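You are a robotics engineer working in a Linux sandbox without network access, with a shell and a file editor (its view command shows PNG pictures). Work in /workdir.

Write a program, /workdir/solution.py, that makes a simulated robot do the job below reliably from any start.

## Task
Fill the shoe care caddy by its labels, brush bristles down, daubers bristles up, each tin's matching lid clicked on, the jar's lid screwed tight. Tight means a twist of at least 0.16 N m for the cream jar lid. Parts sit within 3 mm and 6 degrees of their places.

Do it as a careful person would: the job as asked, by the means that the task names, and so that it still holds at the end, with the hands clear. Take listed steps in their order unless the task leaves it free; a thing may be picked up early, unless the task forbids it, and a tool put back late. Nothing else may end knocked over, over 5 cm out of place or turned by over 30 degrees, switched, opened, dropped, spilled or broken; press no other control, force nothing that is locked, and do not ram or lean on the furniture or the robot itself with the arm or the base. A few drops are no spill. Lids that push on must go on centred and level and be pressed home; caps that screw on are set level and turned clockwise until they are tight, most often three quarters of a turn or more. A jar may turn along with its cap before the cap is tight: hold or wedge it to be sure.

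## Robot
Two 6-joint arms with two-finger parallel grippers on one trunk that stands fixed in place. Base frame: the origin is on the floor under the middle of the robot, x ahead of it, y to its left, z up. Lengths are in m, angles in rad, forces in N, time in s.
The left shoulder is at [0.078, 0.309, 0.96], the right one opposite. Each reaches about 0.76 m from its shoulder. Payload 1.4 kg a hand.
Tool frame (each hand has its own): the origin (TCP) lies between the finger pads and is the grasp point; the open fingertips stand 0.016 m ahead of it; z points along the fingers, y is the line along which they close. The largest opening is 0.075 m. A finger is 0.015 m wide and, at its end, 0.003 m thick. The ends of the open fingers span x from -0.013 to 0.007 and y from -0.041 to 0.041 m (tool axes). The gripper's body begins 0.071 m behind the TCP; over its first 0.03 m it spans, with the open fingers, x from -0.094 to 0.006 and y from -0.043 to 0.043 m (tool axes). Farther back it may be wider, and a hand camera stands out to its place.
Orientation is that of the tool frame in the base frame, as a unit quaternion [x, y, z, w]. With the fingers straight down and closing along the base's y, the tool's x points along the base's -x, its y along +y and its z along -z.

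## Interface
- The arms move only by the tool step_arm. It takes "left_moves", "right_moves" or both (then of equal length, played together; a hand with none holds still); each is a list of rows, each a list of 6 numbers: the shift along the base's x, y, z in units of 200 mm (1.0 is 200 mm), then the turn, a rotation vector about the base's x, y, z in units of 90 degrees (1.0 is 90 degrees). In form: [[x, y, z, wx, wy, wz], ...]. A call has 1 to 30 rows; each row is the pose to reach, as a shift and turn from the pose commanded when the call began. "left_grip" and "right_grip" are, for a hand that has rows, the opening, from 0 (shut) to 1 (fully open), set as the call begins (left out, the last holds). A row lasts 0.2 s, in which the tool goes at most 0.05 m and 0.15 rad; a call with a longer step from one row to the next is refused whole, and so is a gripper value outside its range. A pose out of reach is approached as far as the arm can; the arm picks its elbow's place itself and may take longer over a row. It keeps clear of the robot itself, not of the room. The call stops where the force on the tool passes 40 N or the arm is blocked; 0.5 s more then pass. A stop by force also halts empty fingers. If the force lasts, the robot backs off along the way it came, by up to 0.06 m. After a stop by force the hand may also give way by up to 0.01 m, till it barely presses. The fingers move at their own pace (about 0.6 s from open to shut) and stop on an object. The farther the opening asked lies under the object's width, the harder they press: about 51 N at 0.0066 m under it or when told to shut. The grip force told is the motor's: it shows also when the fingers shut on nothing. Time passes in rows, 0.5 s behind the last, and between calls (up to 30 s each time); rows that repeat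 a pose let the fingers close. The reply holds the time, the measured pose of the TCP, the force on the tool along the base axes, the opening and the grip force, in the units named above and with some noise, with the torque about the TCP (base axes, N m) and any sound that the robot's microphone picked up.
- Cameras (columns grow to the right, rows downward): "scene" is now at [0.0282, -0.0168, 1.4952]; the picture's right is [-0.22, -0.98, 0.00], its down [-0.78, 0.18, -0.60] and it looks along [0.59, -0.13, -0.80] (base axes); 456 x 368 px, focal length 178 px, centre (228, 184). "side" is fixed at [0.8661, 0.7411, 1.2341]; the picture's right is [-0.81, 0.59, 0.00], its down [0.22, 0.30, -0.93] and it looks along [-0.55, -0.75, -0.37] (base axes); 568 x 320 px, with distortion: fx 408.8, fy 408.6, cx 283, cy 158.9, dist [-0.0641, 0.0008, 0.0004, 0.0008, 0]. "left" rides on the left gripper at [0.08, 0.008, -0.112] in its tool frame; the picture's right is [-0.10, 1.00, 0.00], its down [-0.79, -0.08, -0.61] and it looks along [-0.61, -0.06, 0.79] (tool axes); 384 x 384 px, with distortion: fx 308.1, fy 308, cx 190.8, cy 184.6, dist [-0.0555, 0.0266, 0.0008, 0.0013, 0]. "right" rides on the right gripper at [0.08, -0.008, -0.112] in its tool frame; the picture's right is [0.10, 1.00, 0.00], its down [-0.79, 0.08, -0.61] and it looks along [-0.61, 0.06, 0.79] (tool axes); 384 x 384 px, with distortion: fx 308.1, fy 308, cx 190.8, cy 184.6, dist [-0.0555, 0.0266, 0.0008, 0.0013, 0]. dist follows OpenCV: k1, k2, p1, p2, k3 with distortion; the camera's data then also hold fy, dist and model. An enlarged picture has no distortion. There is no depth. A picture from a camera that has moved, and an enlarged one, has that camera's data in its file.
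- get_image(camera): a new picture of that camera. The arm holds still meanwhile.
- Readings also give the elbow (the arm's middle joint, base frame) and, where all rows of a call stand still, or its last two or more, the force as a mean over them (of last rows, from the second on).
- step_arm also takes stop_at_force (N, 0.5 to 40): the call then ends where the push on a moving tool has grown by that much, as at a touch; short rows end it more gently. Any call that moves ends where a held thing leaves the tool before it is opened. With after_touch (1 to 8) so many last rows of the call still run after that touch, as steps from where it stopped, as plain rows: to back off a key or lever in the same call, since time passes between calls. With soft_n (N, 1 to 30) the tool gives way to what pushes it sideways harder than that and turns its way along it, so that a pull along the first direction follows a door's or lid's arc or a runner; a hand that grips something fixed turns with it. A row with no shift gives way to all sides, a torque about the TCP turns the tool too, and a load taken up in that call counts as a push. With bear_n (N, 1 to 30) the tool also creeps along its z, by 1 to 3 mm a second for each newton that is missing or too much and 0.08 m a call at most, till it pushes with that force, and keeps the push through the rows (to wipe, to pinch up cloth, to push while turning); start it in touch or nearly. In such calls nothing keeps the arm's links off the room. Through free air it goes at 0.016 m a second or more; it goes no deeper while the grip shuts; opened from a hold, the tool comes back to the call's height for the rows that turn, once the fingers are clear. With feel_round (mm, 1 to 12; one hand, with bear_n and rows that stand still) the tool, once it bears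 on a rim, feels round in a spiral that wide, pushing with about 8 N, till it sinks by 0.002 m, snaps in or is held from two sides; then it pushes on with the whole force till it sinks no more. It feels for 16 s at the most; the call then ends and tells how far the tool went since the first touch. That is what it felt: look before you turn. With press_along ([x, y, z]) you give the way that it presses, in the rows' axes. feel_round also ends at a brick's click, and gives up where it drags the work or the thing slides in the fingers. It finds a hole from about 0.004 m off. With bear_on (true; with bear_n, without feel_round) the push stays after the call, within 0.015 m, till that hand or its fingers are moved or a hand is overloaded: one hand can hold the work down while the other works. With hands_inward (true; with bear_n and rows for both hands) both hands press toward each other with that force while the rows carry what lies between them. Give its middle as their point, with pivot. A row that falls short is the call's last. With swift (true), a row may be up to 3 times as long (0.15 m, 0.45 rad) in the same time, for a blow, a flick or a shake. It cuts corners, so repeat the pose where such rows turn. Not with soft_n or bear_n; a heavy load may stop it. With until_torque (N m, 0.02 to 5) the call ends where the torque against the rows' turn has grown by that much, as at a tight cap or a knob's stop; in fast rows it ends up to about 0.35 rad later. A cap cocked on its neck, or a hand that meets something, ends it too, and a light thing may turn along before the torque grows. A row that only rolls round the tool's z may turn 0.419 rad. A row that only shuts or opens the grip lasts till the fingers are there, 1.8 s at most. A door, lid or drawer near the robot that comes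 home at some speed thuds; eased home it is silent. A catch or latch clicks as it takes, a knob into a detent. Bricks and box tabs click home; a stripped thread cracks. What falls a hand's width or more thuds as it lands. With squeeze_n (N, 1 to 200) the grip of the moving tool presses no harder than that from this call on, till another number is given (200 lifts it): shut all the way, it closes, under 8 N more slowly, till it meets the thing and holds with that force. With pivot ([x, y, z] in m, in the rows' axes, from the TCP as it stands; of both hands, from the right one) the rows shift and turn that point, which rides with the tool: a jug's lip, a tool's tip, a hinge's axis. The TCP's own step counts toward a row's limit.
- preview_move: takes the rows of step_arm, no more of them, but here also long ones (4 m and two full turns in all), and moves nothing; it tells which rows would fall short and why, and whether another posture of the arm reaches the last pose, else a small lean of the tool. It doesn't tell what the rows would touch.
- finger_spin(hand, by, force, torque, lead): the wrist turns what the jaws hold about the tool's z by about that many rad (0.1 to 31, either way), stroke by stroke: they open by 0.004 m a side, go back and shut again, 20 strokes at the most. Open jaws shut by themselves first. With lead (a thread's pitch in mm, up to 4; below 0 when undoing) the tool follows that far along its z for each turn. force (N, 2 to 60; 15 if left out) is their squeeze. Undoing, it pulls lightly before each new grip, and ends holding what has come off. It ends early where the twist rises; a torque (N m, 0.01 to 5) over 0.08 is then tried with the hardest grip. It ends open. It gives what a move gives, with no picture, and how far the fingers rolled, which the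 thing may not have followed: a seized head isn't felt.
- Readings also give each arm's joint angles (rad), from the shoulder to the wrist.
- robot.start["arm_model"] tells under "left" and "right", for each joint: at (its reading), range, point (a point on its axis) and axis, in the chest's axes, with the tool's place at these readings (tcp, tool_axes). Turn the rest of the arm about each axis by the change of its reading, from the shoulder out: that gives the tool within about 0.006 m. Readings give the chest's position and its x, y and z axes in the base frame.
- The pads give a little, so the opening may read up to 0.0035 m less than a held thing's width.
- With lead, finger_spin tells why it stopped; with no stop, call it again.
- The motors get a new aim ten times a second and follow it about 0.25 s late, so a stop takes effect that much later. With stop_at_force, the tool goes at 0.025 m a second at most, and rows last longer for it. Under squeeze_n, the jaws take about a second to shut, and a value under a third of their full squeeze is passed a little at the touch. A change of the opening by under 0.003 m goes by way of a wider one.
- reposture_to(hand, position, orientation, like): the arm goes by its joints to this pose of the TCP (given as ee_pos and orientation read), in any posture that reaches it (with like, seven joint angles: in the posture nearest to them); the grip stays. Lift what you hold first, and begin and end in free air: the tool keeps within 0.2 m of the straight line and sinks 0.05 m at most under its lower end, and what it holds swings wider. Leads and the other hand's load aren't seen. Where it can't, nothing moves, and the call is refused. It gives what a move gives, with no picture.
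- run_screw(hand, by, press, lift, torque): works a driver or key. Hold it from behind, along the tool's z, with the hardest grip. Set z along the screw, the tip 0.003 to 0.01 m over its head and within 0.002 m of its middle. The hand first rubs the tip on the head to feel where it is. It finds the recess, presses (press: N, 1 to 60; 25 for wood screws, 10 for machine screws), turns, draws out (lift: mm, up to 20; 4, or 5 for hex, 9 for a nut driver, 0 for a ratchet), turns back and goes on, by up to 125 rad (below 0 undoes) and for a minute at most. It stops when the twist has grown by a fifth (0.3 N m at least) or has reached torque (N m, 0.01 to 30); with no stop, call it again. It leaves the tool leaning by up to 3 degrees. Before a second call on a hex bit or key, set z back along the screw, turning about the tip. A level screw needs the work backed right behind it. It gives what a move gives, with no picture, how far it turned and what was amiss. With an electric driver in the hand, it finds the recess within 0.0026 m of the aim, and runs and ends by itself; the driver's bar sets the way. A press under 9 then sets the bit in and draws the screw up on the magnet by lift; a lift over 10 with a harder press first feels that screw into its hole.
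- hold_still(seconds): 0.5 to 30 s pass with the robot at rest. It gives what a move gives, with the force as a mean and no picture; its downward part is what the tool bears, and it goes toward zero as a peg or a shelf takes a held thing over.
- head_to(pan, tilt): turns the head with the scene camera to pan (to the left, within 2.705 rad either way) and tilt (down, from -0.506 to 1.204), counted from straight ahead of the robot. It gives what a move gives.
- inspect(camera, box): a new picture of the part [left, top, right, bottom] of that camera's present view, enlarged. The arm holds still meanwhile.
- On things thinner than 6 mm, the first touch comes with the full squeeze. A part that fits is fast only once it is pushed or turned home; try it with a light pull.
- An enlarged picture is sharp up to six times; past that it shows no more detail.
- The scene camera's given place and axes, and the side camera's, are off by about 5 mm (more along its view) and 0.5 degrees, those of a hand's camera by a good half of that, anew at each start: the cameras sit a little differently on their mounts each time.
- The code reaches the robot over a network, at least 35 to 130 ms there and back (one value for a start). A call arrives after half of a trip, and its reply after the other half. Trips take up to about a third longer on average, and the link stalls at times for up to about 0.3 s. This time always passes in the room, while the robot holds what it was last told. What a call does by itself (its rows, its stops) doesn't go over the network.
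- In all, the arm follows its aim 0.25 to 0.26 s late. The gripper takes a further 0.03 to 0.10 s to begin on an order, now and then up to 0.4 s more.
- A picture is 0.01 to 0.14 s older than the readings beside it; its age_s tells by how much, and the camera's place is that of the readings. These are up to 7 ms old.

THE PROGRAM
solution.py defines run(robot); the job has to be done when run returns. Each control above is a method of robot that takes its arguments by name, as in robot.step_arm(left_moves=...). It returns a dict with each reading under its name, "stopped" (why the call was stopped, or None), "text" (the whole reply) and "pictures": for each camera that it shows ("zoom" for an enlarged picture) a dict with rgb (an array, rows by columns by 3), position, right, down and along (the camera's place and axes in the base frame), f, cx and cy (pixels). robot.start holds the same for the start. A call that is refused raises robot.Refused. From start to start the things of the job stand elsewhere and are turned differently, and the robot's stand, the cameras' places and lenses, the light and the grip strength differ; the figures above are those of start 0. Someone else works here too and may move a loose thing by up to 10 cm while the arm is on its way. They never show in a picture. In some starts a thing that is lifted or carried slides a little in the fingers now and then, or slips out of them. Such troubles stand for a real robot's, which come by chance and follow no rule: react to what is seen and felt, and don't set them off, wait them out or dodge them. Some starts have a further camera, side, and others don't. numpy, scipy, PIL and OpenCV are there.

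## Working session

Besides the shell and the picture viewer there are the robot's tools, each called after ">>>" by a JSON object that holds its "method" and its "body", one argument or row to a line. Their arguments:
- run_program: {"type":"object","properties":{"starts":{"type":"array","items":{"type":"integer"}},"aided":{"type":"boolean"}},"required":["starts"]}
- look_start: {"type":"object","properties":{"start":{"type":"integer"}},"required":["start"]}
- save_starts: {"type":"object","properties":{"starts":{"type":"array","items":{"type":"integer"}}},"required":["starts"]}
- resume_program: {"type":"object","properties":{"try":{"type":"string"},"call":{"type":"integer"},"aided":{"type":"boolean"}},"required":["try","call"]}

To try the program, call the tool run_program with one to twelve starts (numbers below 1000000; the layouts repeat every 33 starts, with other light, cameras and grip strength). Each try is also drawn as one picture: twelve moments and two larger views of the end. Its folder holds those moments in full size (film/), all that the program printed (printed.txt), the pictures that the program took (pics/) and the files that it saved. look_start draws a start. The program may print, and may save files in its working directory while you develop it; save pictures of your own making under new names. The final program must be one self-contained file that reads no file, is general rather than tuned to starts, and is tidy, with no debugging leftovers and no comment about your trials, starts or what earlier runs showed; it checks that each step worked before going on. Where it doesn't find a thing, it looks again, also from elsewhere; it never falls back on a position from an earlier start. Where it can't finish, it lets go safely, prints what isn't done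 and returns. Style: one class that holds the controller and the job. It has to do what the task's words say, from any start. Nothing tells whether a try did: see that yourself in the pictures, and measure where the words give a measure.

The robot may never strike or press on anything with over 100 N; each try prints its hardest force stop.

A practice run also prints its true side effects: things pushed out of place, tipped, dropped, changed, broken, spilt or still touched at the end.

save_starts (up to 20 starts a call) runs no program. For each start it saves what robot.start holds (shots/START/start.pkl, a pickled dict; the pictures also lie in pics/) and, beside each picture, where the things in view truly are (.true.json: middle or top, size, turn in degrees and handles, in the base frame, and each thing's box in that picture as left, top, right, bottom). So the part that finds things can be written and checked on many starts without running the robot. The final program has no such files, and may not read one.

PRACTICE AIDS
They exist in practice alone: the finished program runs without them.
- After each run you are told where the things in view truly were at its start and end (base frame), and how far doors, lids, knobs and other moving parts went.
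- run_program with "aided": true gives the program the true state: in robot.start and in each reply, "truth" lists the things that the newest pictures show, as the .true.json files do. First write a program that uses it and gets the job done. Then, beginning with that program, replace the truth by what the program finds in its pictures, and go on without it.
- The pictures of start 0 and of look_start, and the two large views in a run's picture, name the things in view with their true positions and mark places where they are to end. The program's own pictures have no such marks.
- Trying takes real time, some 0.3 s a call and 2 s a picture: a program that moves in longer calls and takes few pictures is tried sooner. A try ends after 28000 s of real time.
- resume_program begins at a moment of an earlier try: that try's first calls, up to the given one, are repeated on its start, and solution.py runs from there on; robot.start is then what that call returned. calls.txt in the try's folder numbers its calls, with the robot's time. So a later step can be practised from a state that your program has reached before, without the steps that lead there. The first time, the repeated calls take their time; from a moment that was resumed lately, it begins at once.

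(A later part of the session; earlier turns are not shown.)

```bash
cd /workdir; cat src/c_vision.py src/d_survey.py
```

```text
    # ------------------------------------------------------------ pictures

    @staticmethod
    def view_of(picture, camera):
        """A picture with the pose of its camera."""
        return Record(image=picture['rgb'].astype(np.float32), camera=camera, f=picture['f'],
                      centre=np.array([picture['cx'], picture['cy']]) - 0.5, gain=np.ones(3), hand=None)

    @staticmethod
    def project(view, points):
        p = (points - view.camera[:3, 3]) @ view.camera[:3, :3]
        return p[..., :2] / np.maximum(p[..., 2:], 1e-3) * view.f + view.centre

    @staticmethod
    def sample(image, pixels):
        flat = pixels.reshape(-1, 2).astype(np.float32)
        grid = np.resize(flat, (len(flat) // 512 + 1, 512, 2))
        values = cv2.remap(image, grid, None, cv2.INTER_LINEAR, borderMode=cv2.BORDER_REPLICATE)
        return values.reshape(-1, *image.shape[2:])[:len(flat)].reshape(pixels.shape[:-1] + image.shape[2:])

    @staticmethod
    def framed(view, pixels, margin=3):
        return ((pixels > margin) & (pixels < np.array(view.image.shape[1::-1]) - 1 - margin)).all(-1)

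    @staticmethod
    def likeness(colours, paints):
        """How well balanced colours fit the paints with these indices, from 0 to 1."""
        def hue(c):
            c = c + 0.08 * c.sum(-1, keepdims=True) + 6
            return np.log(c[..., ::2] / c[..., 1:2])

        seen, wanted = hue(colours), hue(TYPICAL[paints])
        share = np.clip((seen * wanted).sum(-1) / ((wanted ** 2).sum(-1) + 1e-6), 0.55, 1.35)
        miss = norm(seen - share[..., None] * wanted) / (0.06 + 0.12 * norm(wanted))
        shade = (colours.sum(-1) + 1) / TYPICAL[paints].sum(-1)
        off = np.log(np.clip(shade, DARKEST[paints] + 1e-6, BRIGHTEST[paints]) / shade) / 0.2
        return np.where(np.asarray(paints) > 0, np.exp(-0.5 * (miss ** 2 + off ** 2)), 1.0)

    def visible(self, view, points, solids=(), fixtures=True):
        """Which points the view shows, past the gripper, the caddy and the given (shape, pose) solids."""
        pixels = self.project(view, points)
        shown = self.framed(view, pixels)
        if view.hand:
            cover = self.sample(view.hand.mask, pixels)
            outside = abs(apply(inv(view.hand.tool), points)[:, 1]) > view.hand.opening / 2 - 0.5 * MM
            shown &= (cover < 1.5) & ~((cover > 0) & outside)
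        steps = np.array([1.5, 3, 5, 8, 12, 17, 23, 30, 39, 50, 63, 78, 96, 118]) * MM
        rays = points[shown, None] + unit(view.camera[:3, 3] - points[shown])[:, None] * steps[:, None]
        depth = box_distance(rays, FIXTURES) if fixtures else np.ones(rays.shape[:2])
        for shape, T in solids:
            depth = np.minimum(depth, shape_distance(shape, T, rays))
        shown[shown] = depth.min(1, initial=1.0) > -0.25 * MM
        return shown

    def edge_candidates(self, view, edges, axes, spread, reach):
        """The steps in colour across each expected edge, and how a motion about the axes shifts that edge."""
        pixels = self.project(view, edges.points)
        along = unit(self.project(view, edges.points + 1e-4 * edges.tangents) - pixels)
        across = along[:, ::-1] * [1, -1]
        across *= np.sign(((self.project(view, edges.points + 1e-4 * edges.outward) - pixels) * across)
                          .sum(1))[:, None]
        nudges = axes @ pose(*np.split(spread.T * 0.01, 2, 1)) @ inv(axes)
        jacobian = ((self.project(view, apply(nudges, edges.points)) - pixels) * across).sum(-1).T * 100
        width = np.clip(reach * np.median(norm(jacobian)), 3.5, 90)
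        pitch = 0.5 if width < 12 else 1.0
        offsets = np.arange(-round(width / pitch) - 8, round(width / pitch) + 9) * pitch
        line = pixels[:, None] + offsets[:, None] * across[:, None]
        profile = sum(self.sample(view.image, line + k * along[:, None]) for k in (-1, 0, 1)) * view.gain / 3
        n = round(1 / pitch)
        step = np.roll(profile, -n, 1) - np.roll(profile, n, 1)
        size = norm(step)
        before, after = np.roll(size, 1, 1), np.roll(size, -1, 1)
        peak = (size >= before) & (size > after) & (size > 7) & (abs(offsets) <= width) & self.framed(view, line)
        contrast = size / (norm(profile) + 60)
        strength = np.where(peak, contrast / (contrast + 0.12), 0)
        row = np.arange(len(pixels))[:, None]
        best = np.argsort(-strength, 1)[:, :10]
        place = offsets + 0.5 * pitch * (after - before) / np.maximum(2 * size - before - after, 1e-6)

        inner, outer = edges.paints[:, :1], edges.paints[:, 1:]
        agrees = (unit(step[row, best]) * unit(TYPICAL[outer] - TYPICAL[inner])).sum(-1)
        fits_in = self.likeness(profile[row, np.maximum(best - 3 * n, 0)], inner)
        beyond = profile[row, np.minimum(best + 3 * n, len(offsets) - 1)]
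        fits_out = np.where(outer > 0, self.likeness(beyond, outer), 1 - self.likeness(beyond, inner))
        polarity = np.where(outer > 0, np.clip(agrees * 2, 0, 1), 1.0)
        polarity = np.where(inner == PAINTS.index('pocket'), np.maximum(polarity, 0.5), polarity)
        strength = strength[row, best] * (0.25 + 0.75 * fits_in) * (0.5 + 0.5 * fits_out) * polarity
        return Record(jacobian=jacobian, places=place[row, best], strength=strength, width=np.full(len(pixels), width))

    def align(self, views, edges_in, axes, spread):
        """Finds the small motion about the axes that lays expected edges on those in the pictures.

        edges_in(view, motion) gives the visible edges after a motion; spread is a root of the motion's
        covariance. The result holds the motion, its six numbers, their covariance and the share of edges met.
        """
        x = np.zeros(6)
        fit = Record(motion=np.eye(4), step=x, covariance=spread @ spread.T, support=0.0, count=0)
        for reach, tries in ((2.5, 48), (0.8, 16), (0.0, 1), (0.0, 1)):
            seen = [(view, edges_in(view, fit.motion)) for view in views]
            seen = [self.edge_candidates(view, edges, axes, spread, reach)
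                    for view, edges in seen if len(edges.points)]
            if not seen:
                break
            found = joined(seen)
            J, n = found.jacobian, len(found.width)
            worth = min(1.0, 40 / n)
            steps = self.random.normal(size=(tries, 6)) * reach / 2.2 * (np.arange(tries) > 0)[:, None]
            widest = max(found.width.max() / 6, 1.0)
            for scale in np.geomspace(widest, max(widest / 3, 0.6), 7):
                miss = found.places - (steps @ J.T)[..., None]
                pull = found.strength * np.exp(-0.5 * (miss / scale) ** 2)
                total = pull.sum(-1)
                weight = pull / (total[..., None] + 0.15) * worth / (0.6 * scale) ** 2
                information = (J.T * weight.sum(-1)[:, None]) @ J
                push = (weight * miss).sum(-1) @ J - (x + steps)
                steps += np.linalg.solve(information + np.eye(6), push[..., None])[..., 0]
            best = np.argmax(worth * np.log1p(total / 0.15).sum(1) - 0.5 * ((x + steps) ** 2).sum(1))
            x = x + steps[best]
            fit = Record(motion=axes @ pose(*np.split(spread @ x, 2)) @ inv(axes), step=spread @ x,
                         covariance=spread @ np.linalg.solve(information[best] + np.eye(6), spread.T),
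                         support=float(np.mean(total[best] / (total[best] + 0.15))), count=n)
        return fit

    def fit_shape(self, views, shape, T, sigma, axes=None, others=(), fixtures=True):
        """Refines the pose of a solid; sigma (mm, degrees) is about the axes, or else about its middle."""
        def edges_in(view, motion):
            edges = outline(shape, motion @ T, view.camera[:3, 3])
            return picked(edges, self.visible(view, edges.points, [(shape, motion @ T), *others], fixtures))

        if axes is None:
            axes = pose(middle(shape, T))
        spread = np.diag(np.array(sigma) * np.repeat([MM, DEG], 3))
        if shape.round:
            own = axes[:3, :3].T @ T[:3, 2]
            spread[3:] -= np.outer(own, own) @ spread[3:]
        fit = self.align(views, edges_in, axes, spread)
        fit.pose = fit.motion @ T
        return fit

    def colour_fit(self, view, shape, T, others=()):
        """How well the solid's paints show where expected, less how far they spill past its outline."""
        eye = view.camera[:3, 3]
        solids = [(shape, T), *others]
        points = apply(T, shape.skin.points)
        facing = (shape.skin.normals @ T[:3, :3].T * unit(eye - points)).sum(1)
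        shown = (facing > 0.15) & self.visible(view, points, solids)
        edges = outline(shape, T, eye)
        edges = picked(edges, (edges.paints[:, 1] == 0) & self.visible(view, edges.points, solids))
        if shown.sum() < 12 or len(edges.points) < 6:
            return 0.0
        paints = shape.skin.paints[shown]
        fits = self.likeness(self.sample(view.image, self.project(view, points[shown])) * view.gain, paints)
        weight = facing[shown] / np.sqrt(np.bincount(paints, facing[shown])[paints])
        beyond = self.sample(view.image, self.project(view, edges.points + 4 * MM * unit(edges.outward)))
        spill = self.likeness(beyond * view.gain, edges.paints[:, 0])
        return float(np.average(fits, weights=weight) - 0.4 * spill.mean())

    def balance(self, view, gain):
        """Scales the view's colours so that the board has its own; keeps the given gain if it is out of sight."""
        grid = np.mgrid[BOARD[0] + 0.01:BOARD[1]:0.012, BOARD[2] + 0.01:BOARD[3]:0.012, :1].reshape(3, -1).T
        grid = grid[(ground_height(grid) < MM) & self.visible(view, grid)]
        red, green, blue = colours = self.sample(view.image, self.project(view, grid)).T
        board = (green > red) & (green < 1.35 * red) & (green > 1.08 * blue) & (green < 1.7 * blue) & (green > 60)
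        view.gain = TYPICAL[PAINTS.index('board')] / np.median(colours[:, board], 1) if board.sum() > 12 else gain

    def label_contrast(self, view, motions):
        """How much brighter than their surroundings the labels look after each motion of the caddy."""
        light = np.log(cv2.GaussianBlur(view.image[..., 2], (0, 0), 1.5) + 15)
        labels = picked(LABELS, slice(None, None, 3))
        inside, outside = (self.project(view, apply(motions, labels.points + step * MM * labels.outward))
                           for step in (-3.5, 4.5))
        contrast = np.clip(self.sample(light, inside) - self.sample(light, outside), -0.5, 0.7)
        shown = self.framed(view, inside) & self.framed(view, outside)
        return (contrast * shown).sum(-1)

    def fit_landmarks(self, view, axes, spread, guess=np.eye(4)):
        """The motion from where the view expects the caddy and the board to where it shows them."""
        def edges_in(seen_from, motion):
            edges = carried(motion @ guess, marks)
            return picked(edges, self.framed(seen_from, self.project(seen_from, edges.points)))

        from_guess = Record(**{**vars(view), 'camera': inv(guess) @ view.camera})
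        marks = picked(LANDMARKS, self.visible(from_guess, LANDMARKS.points, self.solids()))
        fit = self.align([view], edges_in, axes, spread)
        fit.motion = fit.motion @ guess
        return fit

    # ------------------------------------------------------------ finding things

    def zoom(self, camera, lens, pixels, most=6.0):
        """An enlarged picture of the camera that just takes in these pixels of its plain view."""
        size = np.array(lens['rgb'].shape[1::-1], float)
        low, high = pixels.min(0), pixels.max(0)
        half = size / 2 * np.clip(((high - low) / size).max(), 1 / most, 1)
        centre = np.clip((low + high) / 2, half, size - half)
        box = np.r_[centre - half, centre + half].round().astype(int).tolist()
        return self.call('inspect', camera=camera, box=box)['pictures']['zoom']

    def scene_view(self, points, tiles=1):
        """One view of these points through the head camera, joined from enlarged pictures side by side."""
        pixels = self.project(self.view_of(self.scene.lens, self.scene.camera), points)
        (left, top), (right, bottom) = pixels.min(0), pixels.max(0)
        cuts = np.linspace(left, right, tiles + 1)
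        parts = [self.view_of(self.zoom('scene', self.scene.lens, np.array([(a - 2, top), (b + 2, bottom)])),
                              self.scene.camera) for a, b in zip(cuts, cuts[1:])]
        view = parts[0]
        if tiles > 1:
            size = np.array(view.image.shape[1::-1])
            low = np.min([-p.centre * view.f / p.f for p in parts], 0)
            high = np.max([(size - 1 - p.centre) * view.f / p.f for p in parts], 0)
            grid = np.stack(np.meshgrid(np.arange(low[0], high[0]), np.arange(low[1], high[1])), -1)
            spots = [grid * p.f / view.f + p.centre for p in parts]
            inside = [np.minimum(s, size - 1 - s).min(-1) for s in spots]
            image = np.choose(np.argmax(inside, 0)[..., None], [self.sample(p.image, s) for p, s in zip(parts, spots)])
            view = Record(**{**vars(view), 'image': image, 'centre': -low})
        self.balance(view, self.scene.gain)
        self.scene.gain = view.gain
        return view

    def find_caddy(self):
        """Finds the caddy by its labels and makes its frame that of the job."""
        for pan in (0.0, -0.5, 0.5):
            self.call('head_to', pan=pan, tilt=1.0)
            lens = self.call('get_image', camera='scene')['pictures']['scene']
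            camera = frame(lens['position'], lens['right'], lens['down'], lens['along'])
            self.scene = Record(lens=lens, camera=camera, gain=np.ones(3))
            view = self.scene_view(apply(spin(Z, pan), np.array(rectangle(0.2, 0.7, -0.42, 0.3, BOARD_HEIGHT))))
            places = apply(spin(Z, pan), np.mgrid[0.28:0.66:0.005, -0.32:0.22:0.005, :1].reshape(3, -1).T)
            guesses = []
            for yaw in np.arange(-24, 25, 4) * DEG:
                tries = pose(places + BOARD_HEIGHT * Z, (pan + yaw) * Z)
                contrast = self.label_contrast(view, tries)
                guesses.append((contrast.max(), tries[contrast.argmax()]))
            caddy = max(guesses, key=lambda guess: guess[0])[1]
            view.camera = inv(caddy) @ camera
            self.balance(view, view.gain)
            fit = self.fit_landmarks(view, np.eye(4), np.diag([4 * MM, 4 * MM, 12 * MM, 0.4 * DEG, 0.4 * DEG, 2 * DEG]))
            if fit.support > 0.35:
                caddy = caddy @ fit.motion
                self.scene.camera = inv(caddy) @ camera
                self.base = inv(pose(caddy[:3, 3], np.arctan2(caddy[1, 0], caddy[0, 0]) * Z))
                return True
        return False

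    def overview(self):
        """A sharp view of the whole work area through the head camera."""
        corners = np.array(rectangle(*WORK_AREA[:5]) + rectangle(*WORK_AREA[:4], WORK_AREA[5]))
        view = self.scene_view(corners, tiles=3)
        fit = self.fit_landmarks(view, np.eye(4), np.diag([1.5 * MM, 1.5 * MM, 5 * MM] + [0.3 * DEG] * 3))
        if fit.support > 0.3:
            view.camera = self.scene.camera = inv(fit.motion) @ view.camera
        return view

    def paint_maps(self, view):
        colours = cv2.GaussianBlur(view.image, (0, 0), 0.8) * view.gain
        wanted = np.unique(np.concatenate([p.shape.paints for p in self.parts]))
        return {paint: self.likeness(colours, paint).astype(np.float32) for paint in wanted}

    def guesses(self, view, maps, shape, turns, places, count):
        """The likeliest few poses, by colour alone, of a solid that rests at one of the places."""
        found = []
        for turn in turns:
            origins = places + Z * (ground_height(places) - apply(turn, shape.hull)[:, 2].min())[:, None]
            scores = np.zeros(len(origins))
            for group in np.array_split(np.argsort(origins[:, 1]), 4):
                eye = view.camera[:3, 3] - origins[group].mean(0)
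                skin = picked(shape.skin, slice(None, None, 3))
                points = apply(turn, skin.points)
                shown = ((skin.normals @ turn[:3, :3].T * unit(eye - points)).sum(1) > 0.25)
                edges = picked(outline(shape, turn, eye), slice(None, None, 3))
                edges = picked(edges, edges.paints[:, 1] == 0)
                for spots, paints, weight in (
                        (points[shown], skin.paints[shown], 1.0),
                        (edges.points + 7 * MM * unit(edges.outward), edges.paints[:, 0], -0.5)):
                    for paint in np.unique(paints):
                        pixels = self.project(view, origins[group, None] + spots[paints == paint])
                        hits = self.sample(maps[paint], pixels) * self.framed(view, pixels)
                        scores[group] += weight * hits.sum(1) / len(paints)
            for _ in range(count):
                best = scores.argmax()
                found.append((scores[best], pose(origins[best]) @ turn))
                scores[norm(origins - origins[best]) < 0.025] = -1
        chosen = []
        for score, T in sorted(found, key=lambda guess: -guess[0]):
            if score > 0.12 and all(norm(middle(shape, T) - middle(shape, other)) > 0.025 for other in chosen):
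                chosen.append(T)
        return chosen[:count]

    @staticmethod
    def leanings(shape, T):
        """The pose level and, near the board's edge, tipped over that edge."""
        centre = middle(shape, T)
        over = np.maximum(BOARD[0:4:2] - centre[:2], centre[:2] - BOARD[1:4:2])
        ways = [np.sign(centre[k]) * (X, Y)[k] for k in (0, 1) if -0.015 < over[k] < 0.035 + shape.core[0]]
        ways += [unit(sum(ways))] if len(ways) == 2 else []
        turns = [np.zeros(3)] + [np.cross(Z, way) * (20 if shape.core[0] < 0.03 else 9) * DEG for way in ways]
        poses = pose(centre, turns) @ pose(-centre) @ T
        poses[0] = raised(T, ground_height(centre) - apply(T, shape.hull)[:, 2].min())
        poses[1:] = grounded(shape, poses[1:])
        return poses

    def judged(self, view, part, T, sigma, others=()):
        """A refined pose of the part, with a merit from its edges and its colours."""
        fit = self.fit_shape([view], part.shape, T, sigma, others=others)
        fit.part = part
        fit.merit = fit.support + self.colour_fit(view, part.shape, fit.pose, others) if fit.count > 12 else 0.0
        return fit

    def sightings(self, view, maps, part, others):
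        """Poses at which the view may show the part, each with its merit."""
        shape = part.shape
        places = np.mgrid[WORK_AREA[0]:WORK_AREA[1]:0.006, WORK_AREA[2]:WORK_AREA[3]:0.006, :1].reshape(3, -1).T
        places = places[box_distance(places, KEEP_OUT) > 0.005]
        main = np.bincount(shape.skin.paints).argmax()
        near = cv2.dilate(cv2.blur(maps[main], (5, 5)), np.ones((15, 15)))
        pixels = self.project(view, places + (ground_height(places) + shape.height / 2)[:, None] * Z)
        places = places[self.framed(view, pixels) & (self.sample(near, pixels) > 0.4)]
        tries = [pose((x * MM, y * MM, 0)) for x, y in STANDS if part.kind == 'dauber']
        found = []
        for oddness, turns, count in zip((0.0, 0.08, 0.16), resting_turns(shape), (3, 2, 1)):
            for T in self.guesses(view, maps, shape, turns, places, count) if len(places) > 4 else ():
                tries += list(self.leanings(shape, T))
            for T in tries:
                fit = self.judged(view, part, T, (3.5, 3.5, 1.5, 3.5, 3.5, 6), others)
                fit.merit -= oddness + (0.15 if ground_height(middle(shape, T)) > MM and part.kind != 'dauber' else 0)
                found.append(fit)
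            tries = []
        return found

    def find_parts(self, view, wanted):
        """Gives each wanted part the best pose that the view offers and no likelier part claims."""
        maps = self.paint_maps(view)
        others = self.solids(*wanted)
        found = [fit for part in wanted for fit in self.sightings(view, maps, part, others)]
        for part in wanted:
            part.pose = None
        for fit in sorted(found, key=lambda fit: -fit.merit):
            part = fit.part
            if part.pose is None and fit.merit > 0.6:
                skin = apply(fit.pose, part.shape.skin.points)
                if all(np.mean(shape_distance(shape, T, skin) < -MM) < 0.04 for shape, T in self.solids()):
                    part.pose = fit.pose
        return found
```

```bash
cd /workdir; cat src/e_arm.py src/f_plan.py src/g_job.py
```

```text
    # ------------------------------------------------------------ the arms

    def new_arm(self, name, side):
        start = self.robot.start
        stand = pose((0.06, 0.3 * side, 0.96))
        lens = start['pictures'][name]
        right, along = np.array([-0.0975 * side, 0.9952, 0]), np.array([-0.609, -0.0597 * side, 0.791])
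        q = np.delete(start[f'{name}_joint angles'], 2)
        return Record(name=name, side=side, stand=stand, q=q, aim=stand @ links(side, q)[-1],
                      lead=np.array([-FRICTION_LEAD, FRICTION_LEAD]), slack=np.zeros(6),
                      error=ERROR_MEAN.copy(), covariance=np.diag(ERROR_SPREAD ** 2), seen_at=q,
                      lens=lens, mount=frame((0.08, 0.0078 * side, -0.1116), right, np.cross(along, right), along),
                      gain=np.ones(3), opening=start[f'{name}_grip_width'], held=None, hold=None)

    def call(self, control, **arguments):
        """Uses one of the robot's controls and takes in the readings that come back."""
        self.reply = reply = getattr(self.robot, control)(**arguments)
        for arm in self.arms:
            if f'{arm.name}_ee_pos' in reply:
                tool = links(arm.side, np.delete(reply[f'{arm.name}_joint angles'], 2))[-1]
                tool[:3, 3] = reply[f'{arm.name}_ee_pos'] - arm.stand[:3, 3]
                q = joints(arm.side, tool)
                arm.slack = self.slack_at(arm, q)
                arm.q, arm.opening = q, reply[f'{arm.name}_grip_width']
        return reply

    @staticmethod
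    def slack_at(arm, q):
        """On which side of its play each gear will lie once the motor has gone to q."""
        return np.clip(arm.slack - (q - arm.q) / PLAY, -1, 1)

    def links_at(self, arm, q, error=None):
        """Where the arm's links truly are at motor angles q."""
        e = arm.error if error is None else error
        angles = q + e[..., :6] + e[..., 6:12] * (q - JOINT_MIDDLE) + e[..., 12:18] * self.slack_at(arm, q)
        stand = self.base @ arm.stand @ pose(e[..., 18:21], e[..., 21:24])
        chain = [stand @ link for link in links(arm.side, angles)]
        chain[-1] = moved(chain[-1], e[..., 24:] * self.nearness(arm, q)[..., None])
        return chain

    @staticmethod
    def nearness(arm, q):
        return np.exp(-norm(q - arm.seen_at) / 0.4)

    def tool_at(self, arm, q=None):
        return self.links_at(arm, arm.q if q is None else q)[-1]

    def motors_for(self, arm, tool):
        """Motor angles that truly bring the tool to these poses; NaN where out of reach."""
        e = arm.error
        stand = inv(self.base @ arm.stand @ pose(e[18:21], e[21:24]))
        rest = np.zeros(6)
        for _ in range(2):
            angles = joints(arm.side, stand @ moved(tool, -rest))
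            q = (angles - e[:6] + e[6:12] * JOINT_MIDDLE) / (1 + e[6:12])
            way = q - (arm.q + e[12:18] * arm.slack)
            q = np.where(abs(way) < 0.02 * DEG, arm.q, q + e[12:18] * np.sign(way))
            rest = e[24:] * np.nan_to_num(self.nearness(arm, q))[..., None]
        return q

    def run_rows(self, aims, **options):
        """Leads each arm's motors through its list of aims, in rows that the robot accepts."""
        count = max(len(q) for _, q in aims)
        poses = [np.concatenate([arm.aim[None], arm.stand @ links(arm.side, np.array(q))[-1][
            np.minimum(np.arange(count), len(q) - 1)]]) for arm, q in aims]
        steps = np.array([gap(T[:-1], T[1:]) for T in poses])
        cuts = np.maximum(norm(steps[..., :3]) / 0.046, norm(steps[..., 3:]) / 0.14).max(0).astype(int) + 1
        poses = [np.array([moved(T[k], step[k] * (i + 1) / n) for k, n in enumerate(cuts) for i in range(n)])
                 for T, step in zip(poses, steps)]
        for first in range(0, cuts.sum(), 30):
            rows = {}
            for (arm, _), T in zip(aims, poses):
                chunk = T[first:first + 30]
                rows[f'{arm.name}_moves'] = (gap(arm.aim, chunk) / np.repeat([0.2, np.pi / 2], 3)).tolist()
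                arm.aim = chunk[-1]
            reply = self.call('step_arm', **rows, **options)
            if reply['stopped'] or any('out of reach' in key for key in reply):
                for arm, _ in aims:
                    arm.aim = arm.stand @ links(arm.side, arm.q)[-1]
                return False
        return True

    def glide(self, arm, path, rest=4, **options):
        """Follows a path of motor angles, with each aim far enough ahead to overcome the joint's friction."""
        path = np.array(path)
        start = arm.q
        steps = np.diff(np.vstack([start, path]), axis=0)
        heading = np.sign(steps) * (abs(steps).sum(0) > 0.03 * DEG)
        slack_aim = arm.lead.mean(0)
        aims = path + np.where(heading > 0, arm.lead[1], np.where(heading < 0, arm.lead[0], slack_aim))
        aims = np.clip([*aims, *[aims[-1]] * rest, path[-1] + slack_aim], JOINT_LOW - 0.035, JOINT_HIGH + 0.035)
        return self.run_rows([(arm, aims)], **options)

    def learn_friction(self, arm, start, goal):
        """Corrects each joint's lead by how far it fell short of its goal in a free move."""
        for j in np.nonzero(abs(goal - start) > 0.03 * DEG)[0]:
            way = int(goal[j] > start[j])
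            short = np.clip(goal[j] - arm.q[j], -1.5 * DEG, 1.5 * DEG)
            if abs(arm.q[j] - start[j]) < 0.03 * DEG:
                short += np.sign(short) * 0.06 * DEG
            arm.lead[way, j] += 0.8 * short
            width = np.clip(arm.lead[1, j] - arm.lead[0, j], *np.array([1.0, 2.8]) * FRICTION_LEAD[j])
            arm.lead[1 - way, j] = arm.lead[way, j] + (width if way == 0 else -width)

    def straight(self, arm, goal, pace=0.012):
        """Motor angles along a straight line to the tool pose, or None if that leaves the arm's reach."""
        start = self.tool_at(arm)
        step = gap(start, goal)
        count = int(max(norm(step[:3]) / pace, norm(step[3:]) / (5 * pace))) + 1
        path = self.motors_for(arm, moved(start, step * np.arange(1, count + 1)[:, None] / count))
        return path if joint_room(path).min() > -0.03 else None

    def settle(self, arm, goal, within=1.0 * MM, tries=3):
        """Brings the tool to a nearby pose in free air; tells whether it got there."""
        for _ in range(tries):
            path = self.straight(arm, goal)
            start = arm.q if path is None or len(path) == 1 else path[-2]
            if path is None or not self.glide(arm, path):
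                return False
            self.learn_friction(arm, start, path[-1])
            miss = gap(self.tool_at(arm), goal)
            if norm(miss[:3]) < within and norm(miss[3:]) < within * 12:
                return True
        return norm(miss[:3]) < 3 * within

    def grip(self, arm, opening, rows=3, **options):
        self.call('step_arm', **{f'{arm.name}_moves': [[0] * 6] * rows,
                                 f'{arm.name}_grip': float(np.clip(opening / FULL_OPENING, 0, 1))}, **options)

    def parked(self, arm):
        """Motor angles with the hand beside the robot, out of the head camera's view of the table."""
        return joints(arm.side, pose((0.11, 0.23 * arm.side, 0.04), 1.1 * arm.side * Z) @ FINGERS_DOWN)

    # ------------------------------------------------------------ the hand cameras

    def gripper_mask(self, arm, view):
        """Marks the pixels that the fingers (1) and the gripper's body (2) cover."""
        seen_from_tool = Record(**{**vars(view), 'camera': arm.mount})
        finger = np.array(FINGER_OUTLINE + [(-66, 0, -70), (7, 0, -70), (7, 25, -70)]) * MM + arm.opening / 2 * Y
        body = np.array([(8, y, z) for y in (-80, 80) for z in (-54, -100)]) * MM
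        mask = np.zeros(view.image.shape[:2], np.uint8)
        for value, corners in ((1, finger), (1, finger * (1, -1, 1)), (2, body)):
            pixels = np.clip(self.project(seen_from_tool, corners), -4000, 4000).round().astype(np.int32)
            cv2.fillConvexPoly(mask, cv2.convexHull(pixels), value)
        return cv2.dilate(mask, np.ones((5, 5))).astype(np.float32)

    def hand_view(self, arm, around=None):
        """A picture through the hand camera, whole or enlarged round some points."""
        plain = self.view_of(arm.lens, self.tool_at(arm) @ arm.mount)
        pixels = np.array([(0, 0), plain.image.shape[1::-1]]) if around is None else self.project(plain, around)
        picture = self.zoom(arm.name, arm.lens, pixels, most=3.0)
        view = self.view_of(picture, self.tool_at(arm) @ arm.mount)
        view.hand = Record(mask=self.gripper_mask(arm, view), tool=self.tool_at(arm), opening=arm.opening)
        self.balance(view, arm.gain)
        arm.gain = view.gain
        return view

    def fit_mount(self, arm, views):
        """Finds the hand camera's true place on the gripper from the outlines of the fingers."""
        sides = []
        for side in (-1, 1):
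            corners = (np.array(FINGER_OUTLINE) + arm.opening / MM / 2 * Y) * (1, side, 1)
            sides += [contour(corners[:3], ('black', 'any'), False, 2.5, side * X),
                      contour(corners[2:], ('black', 'any'), False, 2.5, -Y)]
            sides[-1].outward = np.cross(sides[-1].tangents, Y)
            sides[-2].outward = np.tile(side * Y, (len(sides[-2].points), 1))
        edges = joined(sides)
        views = [Record(**{**vars(view), 'camera': arm.mount}) for view in views]
        fit = self.align(views, lambda _, motion: carried(motion, edges), arm.mount,
                         np.diag([2 * MM, 2 * MM, 4 * MM] + [0.3 * DEG] * 3))
        if fit.support > 0.2:
            arm.mount = inv(fit.motion) @ arm.mount
        return fit

    def calibrate(self, arm, view):
        """Learns the arm's errors from where its camera sees the caddy and the board."""
        fade = np.r_[np.ones(24), [self.nearness(arm, arm.q)] * 6]
        arm.error, arm.seen_at = arm.error * fade, arm.q
        arm.covariance = arm.covariance * np.outer(fade, fade) + np.diag((1 - fade ** 2) * ERROR_SPREAD ** 2)

        def linearised(error):
            tools = self.links_at(arm, arm.q, error + np.vstack([np.zeros(30), 1e-5 * np.eye(30)]))[-1]
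            J = gap(tools[0], tools[1:]).T / 1e-5
            noise = np.diag(np.repeat([0.15 * MM, 0.05 * DEG], 3) ** 2)
            return tools[0], J, J @ arm.covariance @ J.T + noise

        tool, J, covariance = linearised(arm.error)
        view.camera, view.hand.tool = tool @ arm.mount, tool
        axes, spread = pose(tool[:3, 3]), np.linalg.cholesky(covariance)
        if np.trace(covariance[:3, :3]) < (7 * MM) ** 2:
            fit = self.fit_landmarks(view, axes, spread)
        else:
            tries = axes @ pose(*np.split(self.random.normal(size=(30000, 6)) @ spread.T, 2, 1)) @ inv(axes)
            near = np.diag([3 * MM, 3 * MM, 8 * MM] + [1.5 * DEG] * 3)
            fit = max((self.fit_landmarks(view, axes, near, guess)
                       for guess in tries[np.argsort(-self.label_contrast(view, tries))[:6]]),
                      key=lambda fit: fit.support * fit.count)
        if fit.support < 0.3 or fit.count < 15:
            return fit
        seen, error = inv(fit.motion) @ tool, arm.error
        for _ in range(3):
            tool, J, covariance = linearised(error)
            gain = arm.covariance @ J.T @ np.linalg.inv(covariance)
            error = arm.error + gain @ (gap(tool, seen) + J @ (error - arm.error))
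        arm.error = error
        arm.covariance = arm.covariance - gain @ (covariance - fit.covariance) @ gain.T
        view.camera, view.hand.tool = seen @ arm.mount, seen
        return fit

    # ------------------------------------------------------------ planning

    def clearance(self, arm, q, opening, without=(), load=None):
        """The least room round the arm at each row of motor angles; load is (shape, pose in the tool)."""
        _, elbow, wrist, _, tool = self.links_at(arm, q)
        spread = np.broadcast_to(opening, len(q))[:, None, None] / 2 * Y
        fingers = FINGER_BALLS[:, :3] + spread
        groups = [(tool, fingers, FINGER_BALLS), (tool, fingers * (1, -1, 1), FINGER_BALLS),
                  (tool, BODY_BALLS[:, :3], BODY_BALLS), (wrist, WRIST_BALLS[:, :3], WRIST_BALLS),
                  (elbow, FOREARM_BALLS[:, :3], FOREARM_BALLS)]
        if load:
            skin = apply(load[1], load[0].hull[::len(load[0].hull) // 60 + 1])
            groups.append((tool, skin, np.zeros((len(skin), 4))))
        centres = np.concatenate([apply(T, points) for T, points, _ in groups], 1)
        radii = np.concatenate([balls[:, 3] for _, _, balls in groups])
        low, high = (centres - radii[:, None]).min(1) - 0.02, (centres + radii[:, None]).max(1) + 0.02
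        room = np.minimum((box_distance(apply(inv(self.base), centres), TRUNK) - radii).min(1), 0.02)
        for box in np.vstack([GROUND, KEEP_OUT]):
            near = (room > -0.004) & (low < box[1::2]).all(1) & (high > box[::2]).all(1)
            room[near] = np.minimum(room[near], (box_distance(centres[near], [box]) - radii).min(1))
        for shape, T in self.solids(*without):
            hull = apply(T, shape.hull)
            near = (room > -0.004) & (low < hull.max(0)).all(1) & (high > hull.min(0)).all(1)
            room[near] = np.minimum(room[near], (shape_distance(shape, T, centres[near]) - radii).min(1))
        return room

    @staticmethod
    def backed(tool, shape, T):
        """Tool poses drawn back from a grasp, within the fingers' plane, till the tips clear the solid."""
        closing = tool[..., :3, 1]
        way = unit(Z - closing[..., 2:] * closing - tool[..., :3, 2])
        top = (apply(T, shape.hull[::3]) * way[..., None, :]).sum(-1).max(-1)
        nip = (apply(tool, NIP[None])[..., 0, :] * way).sum(-1)
        return pose(way * np.clip(top - nip + 0.016, 0.035, 0.06)[..., None]) @ tool

    def grasp_costs(self, arm, part, poses, gape, lift):
        """What each grasp costs at each station, given as a row of equal poses; and the best pose for it."""
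        tools = poses[:, :, None] @ part.grasps.tools
        costs = np.full(tools.shape[:3], np.inf)
        index = np.nonzero((tools[..., 2, 2] < 0.1) & (abs(tools[..., 2, 1]) < 0.45))
        q = self.motors_for(arm, tools[index])
        index, q = tuple(i[joint_room(q) > 0] for i in index), q[joint_room(q) > 0]
        opening = np.minimum(part.grasps.widths[index[2]] + gape, FULL_OPENING)
        room, spare = np.full(len(q), 0.02), joint_room(q)
        for stage in (tools[index], self.backed(tools[index], part.shape, poses[index[:2]]), raised(tools[index], lift)):
            alive = np.nonzero((room > 0) & (spare > 0))[0]
            there = self.motors_for(arm, stage[alive])
            spare[alive] = np.minimum(spare[alive], joint_room(there))
            reached = joint_room(there) > 0
            alive = alive[reached]
            room[alive] = np.minimum(room[alive], self.clearance(arm, there[reached], opening[alive], (part, part.on)))
        tool = tools[index]
        cost = (0.5 * (1 + tool[:, 2, 2]) + 1.5 * tool[:, 2, 1] ** 2 + 0.04 * q[:, 5] ** 2
                + 0.3 * (q[:, 4] - np.pi / 2) ** 2 + 0.8 * np.exp(-np.maximum(room, 0) / 0.0015)
                + 0.8 * np.exp(-np.maximum(spare, 0) / 0.07))
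        costs[index] = np.where((room > 0) & (spare > 0), cost, np.inf)
        return costs.min(1), costs.argmin(1)

    def seat_of(self, part):
        """Where the part belongs: in its slot, or on the part that it closes."""
        return part.seat if part.on is None else part.on.pose @ pose((part.on.shape.height - part.depth) * Z)

    def rest_stations(self, part, upright_only):
        """Free places on the board where the part can be put down for a new grasp."""
        shape = part.shape
        if part.kind == 'dauber':
            poses = np.array([pose((x * MM, y * MM, 0)) for x, y in STANDS])
        else:
            spots = [(-127, y) for y in range(-240, 241, 60)] + [(-60, 270), (-60, -230), (-100, 320), (-100, -310)]
            upright, lying, _ = resting_turns(shape)
            turns = upright[::2] if upright_only else np.concatenate([upright[::2], lying[::2]])
            poses = (pose(np.pad(spots, ((0, 0), (0, 1))) * MM)[:, None] @ turns).reshape(-1, 4, 4)
            poses = raised(poses, -apply(poses, shape.hull)[..., 2].min(1))
        hull = apply(poses, shape.hull)
        free = np.ones(len(poses), bool) if part.kind == 'dauber' else box_distance(hull, FIXTURES).min(1) > 3 * MM
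        for other, T in self.solids(part):
            free &= shape_distance(other, T, hull).min(1) > 0.012
        return poses[free]

    def plan(self, part):
        """The first move of the cheapest way to bring the part home: arm, grasp, and poses to take and leave it."""
        same = symmetries(part.shape)
        lift = 0.03 if part.kind == 'dauber' else 0.015
        starts, seats = (part.pose @ same)[None], (self.seat_of(part) @ same)[None]
        takes = [self.grasp_costs(arm, part, starts, 0.018, lift) for arm in self.arms]
        homes = [self.grasp_costs(arm, part, seats, 0.010, part.depth + 0.016) for arm in self.arms]
        take = np.array([cost[0] for cost, _ in takes]) + part.grasps.costs
        home = np.array([cost[0] for cost, _ in homes])
        a, g = np.unravel_index(np.argmin(take + home), take.shape)
        best = Record(cost=take[a, g] + home[a, g], arm=self.arms[a], grasp=g, start=starts[0, takes[a][1][0, g]],
                      goal=seats[0, homes[a][1][0, g]], home=True)
        upright = slope(part.pose) < 45 * DEG
        for upright_only in (True, False):
            if best.cost < (2.2 if upright_only else np.inf) or not np.isfinite(take).any():
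                break
            stations = self.rest_stations(part, upright_only)[:, None] @ same
            if not len(stations):
                continue
            drops, tipping = stations, np.zeros(1)
            if not upright and part.kind != 'dauber':
                tipping = np.array([0, -12, 12]) * DEG
            again = np.array([self.grasp_costs(arm, part, stations, 0.018, lift)[0] for arm in self.arms])
            again += part.grasps.costs
            drop, choice = np.full(again.shape, np.inf), np.zeros(again.shape + (4, 4))
            for tip in tipping:
                if tip:
                    drops = stations @ spin(Y, tip)
                    drops = raised(drops, -apply(drops, part.shape.hull)[..., 2].min(-1))
                for a, arm in enumerate(self.arms):
                    cost, k = self.grasp_costs(arm, part, drops, 0.014, lift)
                    better = cost + 3 * abs(tip) < drop[a]
                    drop[a][better] = cost[better] + 3 * abs(tip)
                    choice[a][better] = drops[np.arange(len(drops))[:, None], k][better]
            onward = home
            for _ in range(3):
                via = drop + (again + onward[:, None]).min((0, 2))[:, None] + 1.0
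                onward = np.minimum(home, via.min(1))
            a, s, g = np.unravel_index(np.argmin(take[:, None] + via), via.shape)
            if take[a, g] + via[a, s, g] < best.cost:
                best = Record(cost=take[a, g] + via[a, s, g], arm=self.arms[a], grasp=g,
                              start=starts[0, takes[a][1][0, g]], goal=choice[a, s, g], home=False)
        return best if np.isfinite(best.cost) else None

    def lifted(self, arm, q, height):
        """Motor angles with the tool at least this high, drawn in or out as far as the arm's reach asks."""
        tool = self.tool_at(arm, q)
        rise = height - tool[2, 3]
        if rise < 0.004:
            return q
        outward = unit((tool[:3, 3] - (self.base @ arm.stand)[:3, 3]) * (1, 1, 0))
        shifts = rise * (Z + np.array([0, -0.25, 0.25, -0.5, 0.5, -1, 1])[:, None] * outward)
        options = self.motors_for(arm, pose(shifts) @ tool)
        options = options[joint_room(options) > 0]
        return options[0] if len(options) else np.clip(q - [0, rise / 0.4, 0, 0, 0, 0], JOINT_LOW, JOINT_HIGH)

    def route(self, arm, goal, opening, without=()):
        """A clear path of motor angles to the goal, as low as may be; None if there is none."""
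        load = (arm.held.shape, arm.hold) if arm.held else None
        without = (*without, arm.held)
        ways = [[arm.q, goal]]
        for height in (0.06, 0.085, 0.11, 0.14, 0.17, 0.21):
            ways.append([arm.q, self.lifted(arm, arm.q, height), self.lifted(arm, goal, height), goal])
        for way in ways[3:] * 10:
            via = np.clip((way[1] + way[2]) / 2 + self.random.normal(size=6) * 0.25, JOINT_LOW, JOINT_HIGH)
            ways.append([*way[:2], via, *way[2:]])
        best = (-0.003, None)
        for way in ways:
            legs = [np.linspace(a, b, int(max(abs(b - a) / [0.05, 0.05, 0.06, 0.08, 0.08, 0.11])) + 2)[1:]
                    for a, b in zip(way, way[1:]) if a is not b]
            path = np.vstack([arm.q, *legs])
            fine = np.insert(path, np.arange(1, len(path)), (path[1:] + path[:-1]) / 2, axis=0)
            room = self.clearance(arm, fine, opening, without, load)
            gone = np.r_[0, np.cumsum(norm(np.diff(self.tool_at(arm, fine)[:, :3, 3], axis=0)))]
            needed = np.minimum(0.014, np.minimum(room[0] + 0.2 * gone, room[-1] + 0.2 * (gone[-1] - gone)) - MM)
            spare = (room - needed).min()
            if spare > best[0]:
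                best = (spare, legs)
            if spare >= 0:
                break
        return best[1]

    def travel(self, arm, goal, opening=None, without=()):
        """Moves the arm to motor angles by a clear route, after parking the other one."""
        for other in self.arms:
            if other is not arm and norm(other.q - self.parked(other)) > 0.15:
                self.follow(other, self.parked(other))
        return self.follow(arm, goal, opening, without)

    def follow(self, arm, goal, opening=None, without=()):
        if not joint_room(goal) > -0.03:
            return False
        legs = self.route(arm, goal, max(opening or 0, arm.opening), without)
        if legs is None:
            return False
        options = {} if opening is None else {f'{arm.name}_grip': min(opening / FULL_OPENING, 1.0)}
        if len(legs) > 1 and not self.glide(arm, np.vstack([[*leg, leg[-1]] for leg in legs[:-1]]), rest=0, **options):
            return False
        return self.glide(arm, np.linspace(arm.q, goal, len(legs[-1]) + 1)[1:], rest=2, **options)

    # ------------------------------------------------------------ handling

    def calibrate_arm(self, arm):
        """Shows the caddy to the hand camera from a few sides to learn the arm's errors and the camera's mount."""
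        stand = (self.base @ arm.stand)[:3, 3]
        heading = np.arctan2(-stand[1], -stand[0])
        views = []
        for height, pitch, roll in ((0.17, 0, 0), (0.13, -10, 45), (0.13, 10, -45), (0.10, -25, 0)):
            turn = spin(Z, heading + roll * DEG) @ spin(Y, pitch * DEG) @ FINGERS_DOWN
            sight = turn[:3, :3] @ (0.4 * -X + Z)
            tools = np.array([pose(aim - sight * height / -sight[2]) @ turn for aim in np.linspace(
                (-0.03, 0.05 * arm.side, 0), (stand[0], stand[1], 0), 30)])
            options = self.motors_for(arm, tools)
            options = options[joint_room(options) > 0.1]
            options = options[self.clearance(arm, options, FULL_OPENING) > 0.018]
            if len(options) and self.travel(arm, options[0], FULL_OPENING):
                views.append(self.hand_view(arm))
                if len(views) == 1:
                    self.fit_mount(arm, views)
                self.calibrate(arm, views[-1])
        return len(views)

    def look(self, arm):
        """A picture through the hand camera that also refines the arm's calibration."""
        if arm.held:
            arm.held.pose = self.tool_at(arm) @ arm.hold
        view = self.hand_view(arm)
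        self.calibrate(arm, view)
        return view

    def pick(self, move, part):
        """Looks at the part from close by, grasps it and lifts it; tells whether the hand holds it."""
        arm, grasp, width = move.arm, part.grasps.tools[move.grasp], part.grasps.widths[move.grasp]
        opening = min(width + 0.018, FULL_OPENING)
        part.pose = move.start
        above = self.backed(part.pose @ grasp, part.shape, part.pose)
        if not self.travel(arm, self.motors_for(arm, above), opening):
            return False
        view = self.look(arm)
        fit = self.judged(view, part, part.pose, (4, 4, 4, 3, 3, 4), self.solids(part))
        if fit.merit < 0.5:
            return False
        part.pose = fit.pose
        tool = part.pose @ grasp
        self.settle(arm, self.backed(tool, part.shape, part.pose), 2 * MM, 1)
        if not self.settle(arm, tool):
            return False
        self.grip(arm, 0, rows=6, squeeze_n=200)
        if not width - 0.016 < arm.opening < width + 0.004:
            return False
        arm.held, arm.hold = part, inv(self.tool_at(arm)) @ part.pose
        self.glide(arm, self.straight(arm, raised(self.tool_at(arm), 0.03 if part.kind == 'dauber' else 0.015)), rest=1)
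        return True

    def look_at_hold(self, arm, sigma=(3, 1.0, 3, 1.5, 5, 1.5)):
        """Measures how the part lies in the fingers."""
        part = arm.held
        view = self.look(arm)
        tool = view.hand.tool
        fit = self.fit_shape([view], part.shape, tool @ arm.hold, sigma, tool @ pose(NIP), self.solids(part))
        arm.hold = inv(tool) @ fit.pose
        part.pose = fit.pose
        return fit

    def tool_for(self, arm, goal):
        """The tool pose that puts the held part at the goal; a round part keeps its present turn."""
        if arm.held.shape.round:
            turn = (inv(goal) @ self.tool_at(arm) @ arm.hold)[:3, :3]
            goal = goal @ spin(Z, np.arctan2(turn[1, 0] - turn[0, 1], turn[0, 0] + turn[1, 1]))
        return goal @ inv(arm.hold)
```

```bash
cd /workdir; cat dev/dbg.py dev/t7.py dev/t5.py solution.py; ls dev runs
```

```text
import sys; sys.path.insert(0,'/workdir/dev')
from job import *
import pickle, glob, json, time
from PIL import Image
np.set_printoptions(precision=2,suppress=True,linewidth=170)
def blank():
    J=CaddyJob.__new__(CaddyJob); J.random=np.random.default_rng(0); return J
def campose(p): return frame(p['position'],p['right'],p['down'],p['along'])
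def dots(im,uv,sc,col=(0,255,255),r=1.0):
    for u in (uv+.5)*sc-.5:
        if abs(u).max()<5000: cv2.circle(im,(int(u[0]*16),int(u[1]*16)),int(16*r),col,-1,cv2.LINE_AA,4)
def draw(v,P,sc=2,col=(0,255,255)):
    im=cv2.resize(np.clip(v.image,0,255).astype(np.uint8),None,fx=sc,fy=sc,interpolation=cv2.INTER_CUBIC)
    if len(P): dots(im,CaddyJob.project(v,P),sc,col)
    return im
def sheet(ims,cols,out='/workdir/v.png',sc=1):
    h=max(i.shape[0] for i in ims); w=max(i.shape[1] for i in ims); M=np.zeros((h*((len(ims)+cols-1)//cols),w*min(cols,len(ims)),3),np.uint8)
    for k,i in enumerate(ims): M[k//cols*h:k//cols*h+i.shape[0],k%cols*w:k%cols*w+i.shape[1]]=i
    if sc!=1: M=cv2.resize(M,None,fx=sc,fy=sc,interpolation=cv2.INTER_AREA)
    Image.fromarray(M).save(out)
def mount0(g):
    al=np.array([-.609,-.0597*g,.791]); ri=np.array([-.0975*g,.9952,0]); return frame([.0802,.008*g,-.1116],ri,np.cross(al,ri),al)
def things(s):
    T={}
    for f in glob.glob(f'/workdir/shots/{s%33}/pics/*.true.json'):
        for t in json.load(open(f))['things']: T[t['name']]=t
    return T
NAMES={'black tin':'black wax tin','brown tin':'brown wax tin','red tin':'red wax tin','black lid':'black wax lid','brown lid':'brown wax lid','red lid':'red wax lid','cream jar':'shoe cream jar','jar lid':'cream jar lid','brush':'horsehair brush','suede block':'suede block','black dauber':'black dauber','white dauber':'white dauber'}
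CAD={0:(535,-200),10:(385,-50),16:(485,-100),19:(385,-50),28:(385,-50)}
def caddy_xy(s):
    s%=33
    return np.array([*CAD[s],761])/1000 if s in CAD else np.array([*things(s)['shoe care caddy']['centre'][:2],.761])
def job(s=0):
    return CaddyJob(Record(start=pickle.load(open(f'/workdir/shots/{s%33}/start.pkl','rb'))))
def overlay(J,v,sc=1.5,parts=None):
    P=[np.zeros((0,3))]
    for p in parts or J.parts:
        if p.pose is not None:
            E=outline(p.shape,p.pose,v.camera[:3,3]); P.append(E.points[J.visible(v,E.points,[(p.shape,p.pose)])])
    return draw(v,np.vstack(P),sc)
def seed_truth(J,s,v=None):
    T=things(s)
    for p in J.parts:
        t=T[NAMES[p.name]]; c=np.array(t['centre'])-caddy_xy(s); sh=p.shape
        if t['tilt']>60:
            R=spin(X,-np.pi/2) if p.kind=='jar' else spin(Z,(t['yaw']+90)*DEG)@spin(Y,np.pi/2)@spin(Z,np.pi/2)
            p.pose=pose(c)@R@pose(-sh.height/2*Z); continue
        P=pose(c,t['yaw']*DEG*Z)@pose(-sh.height/2*Z)
        if t['tilt']>3:
            over=np.maximum(BOARD[0:4:2]-c[:2],c[:2]-BOARD[1:4:2]); k=over.argmax(); way=np.sign(c[k])*(X,Y)[k]
            if over.min()>-.008: way=unit(np.sign(c)*[1,1,0])
            P=pose(c,np.cross(Z,way)*t['tilt']*DEG)@pose(-c)@P
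        p.pose=P
def descr(J,p,m):
    if m is None: return 'NONE'
    g=p.grasps.tools[m.grasp]; pitch=np.degrees(np.arctan2(-g[2,0],-g[2,2]))
    return f"{m.arm.name[0]}{'H' if m.home else 'r'}{m.cost:.1f}@{pitch:.0f}"+('' if m.home else f"({m.goal[0,3]*1000:.0f},{m.goal[1,3]*1000:.0f},t{slope(m.goal)/DEG:.0f})")
from dbg import *
S=[int(a) for a in sys.argv[1:]] or range(33)
for s in S:
    J=job(s); J.base=pose(-caddy_xy(s)); seed_truth(J,s); t0=time.time(); line=''
    for a in J.arms: a.q=J.parked(a)
    todo=list(J.parts)
    for rnd in range(2):
      for p in list(todo):
        if p.on is not None and not p.on.done: continue
        L=[]
        for k in range(4):
            m=J.plan(p); L.append(descr(J,p,m))
            if m is None: break
            p.pose=m.goal
            if not m.home and 5*DEG<slope(p.pose)<20*DEG: p.pose=pose(p.pose[:3,3]*[1,1,0],np.arctan2(p.pose[1,1],p.pose[0,1])*Z-np.pi/2*Z)
            if m.home: p.done=True; todo.remove(p); break
        if len(L)>1 or m is None or m.cost>2: line+=f" {p.name}:"+'>'.join(L)+';'
    print(s,'%.0fs'%(time.time()-t0),line,'LEFT' if todo else '',[p.name for p in todo] or '',flush=True)
from dbg import *
S=[int(a) for a in sys.argv[1:]] or sorted(int(f.split('/')[-1][:-4]) for f in glob.glob('over/*.pkl'))
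ims=[]; low=[]; false=[]
for s in S:
    v=pickle.load(open(f'over/{s}.pkl','rb')); v.image=v.image.astype(np.float32); J=job(s); T=things(s); t0=time.time()
    found=J.find_parts(v,J.parts); line=''; errs=[]
    for p in J.parts:
        t=T[NAMES[p.name]]; c=np.array(t['centre'])-caddy_xy(s)
        F=[f for f in found if f.part is p]
        bad=[f.merit for f in F if norm(middle(p.shape,f.pose)-c)>.02]
        if p.pose is None: line+=f' MISSING {p.name}({max([f.merit for f in F]+[0]):.2f})'; continue
        m=[f.merit for f in F if f.pose is p.pose]; m=m[0] if m else -1
        e=(middle(p.shape,p.pose)-c)*1000; dt=slope(p.pose)/DEG-t['tilt']; errs.append([*e,dt])
        low.append((round(m,2),s,p.name)); false.append((round(max(bad+[0]),2),round(m,2),s,p.name))
        if norm(e)>4 or abs(dt)>7: line+=f' {p.name} e={e.round()} dt={dt:.0f} m={m:.2f};'
    print(s,'%.1fs'%(time.time()-t0),np.median(np.abs(errs),0),line)
    ims.append(overlay(J,v,1.5))
print('lowest',sorted(low)[:10]); print('false',sorted(false)[::-1][:10])
sheet(ims[:3],1)
import sys; sys.path.insert(0,'/workdir/dev')
from dbg import *
def run(robot):
    J=CaddyJob(robot); t0=time.time()
    J.run_rows([(a,np.linspace(a.q,J.parked(a),8)[1:]) for a in J.arms])
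    ok=J.find_caddy(); v=J.overview(); t1=time.time()
    v.image=v.image.round().astype(np.uint8)
    pickle.dump(dict(view=v,base=J.base,truth=J.reply.get('truth'),keys=list(J.reply)),open('over.pkl','wb'))
    print(ok,inv(J.base)[:3,3]*1000,round(t1-t0))
dev:
__pycache__
arm.py
ba.pkl
ba.py
bp.py
cal0.py
cal1.py
cal2.pkl
cal2.py
chk.py
col.py
dbg.py
g1.py
job.py
k0.py
l1.py
m1.py
m2.py
over
t1.pkl
t1.py
t2.py
t3.py
t4.py
t5.py
t6.py
t7.py
vis.py

runs:
002_start1
004_start1
005_start0
005_start13
005_start18
005_start19
005_start2
005_start21
005_start22
005_start3
005_start4
005_start5
005_start7
005_start8
006_start3
007_start3
008_start4
009_start26
010_start33
010_start34
```

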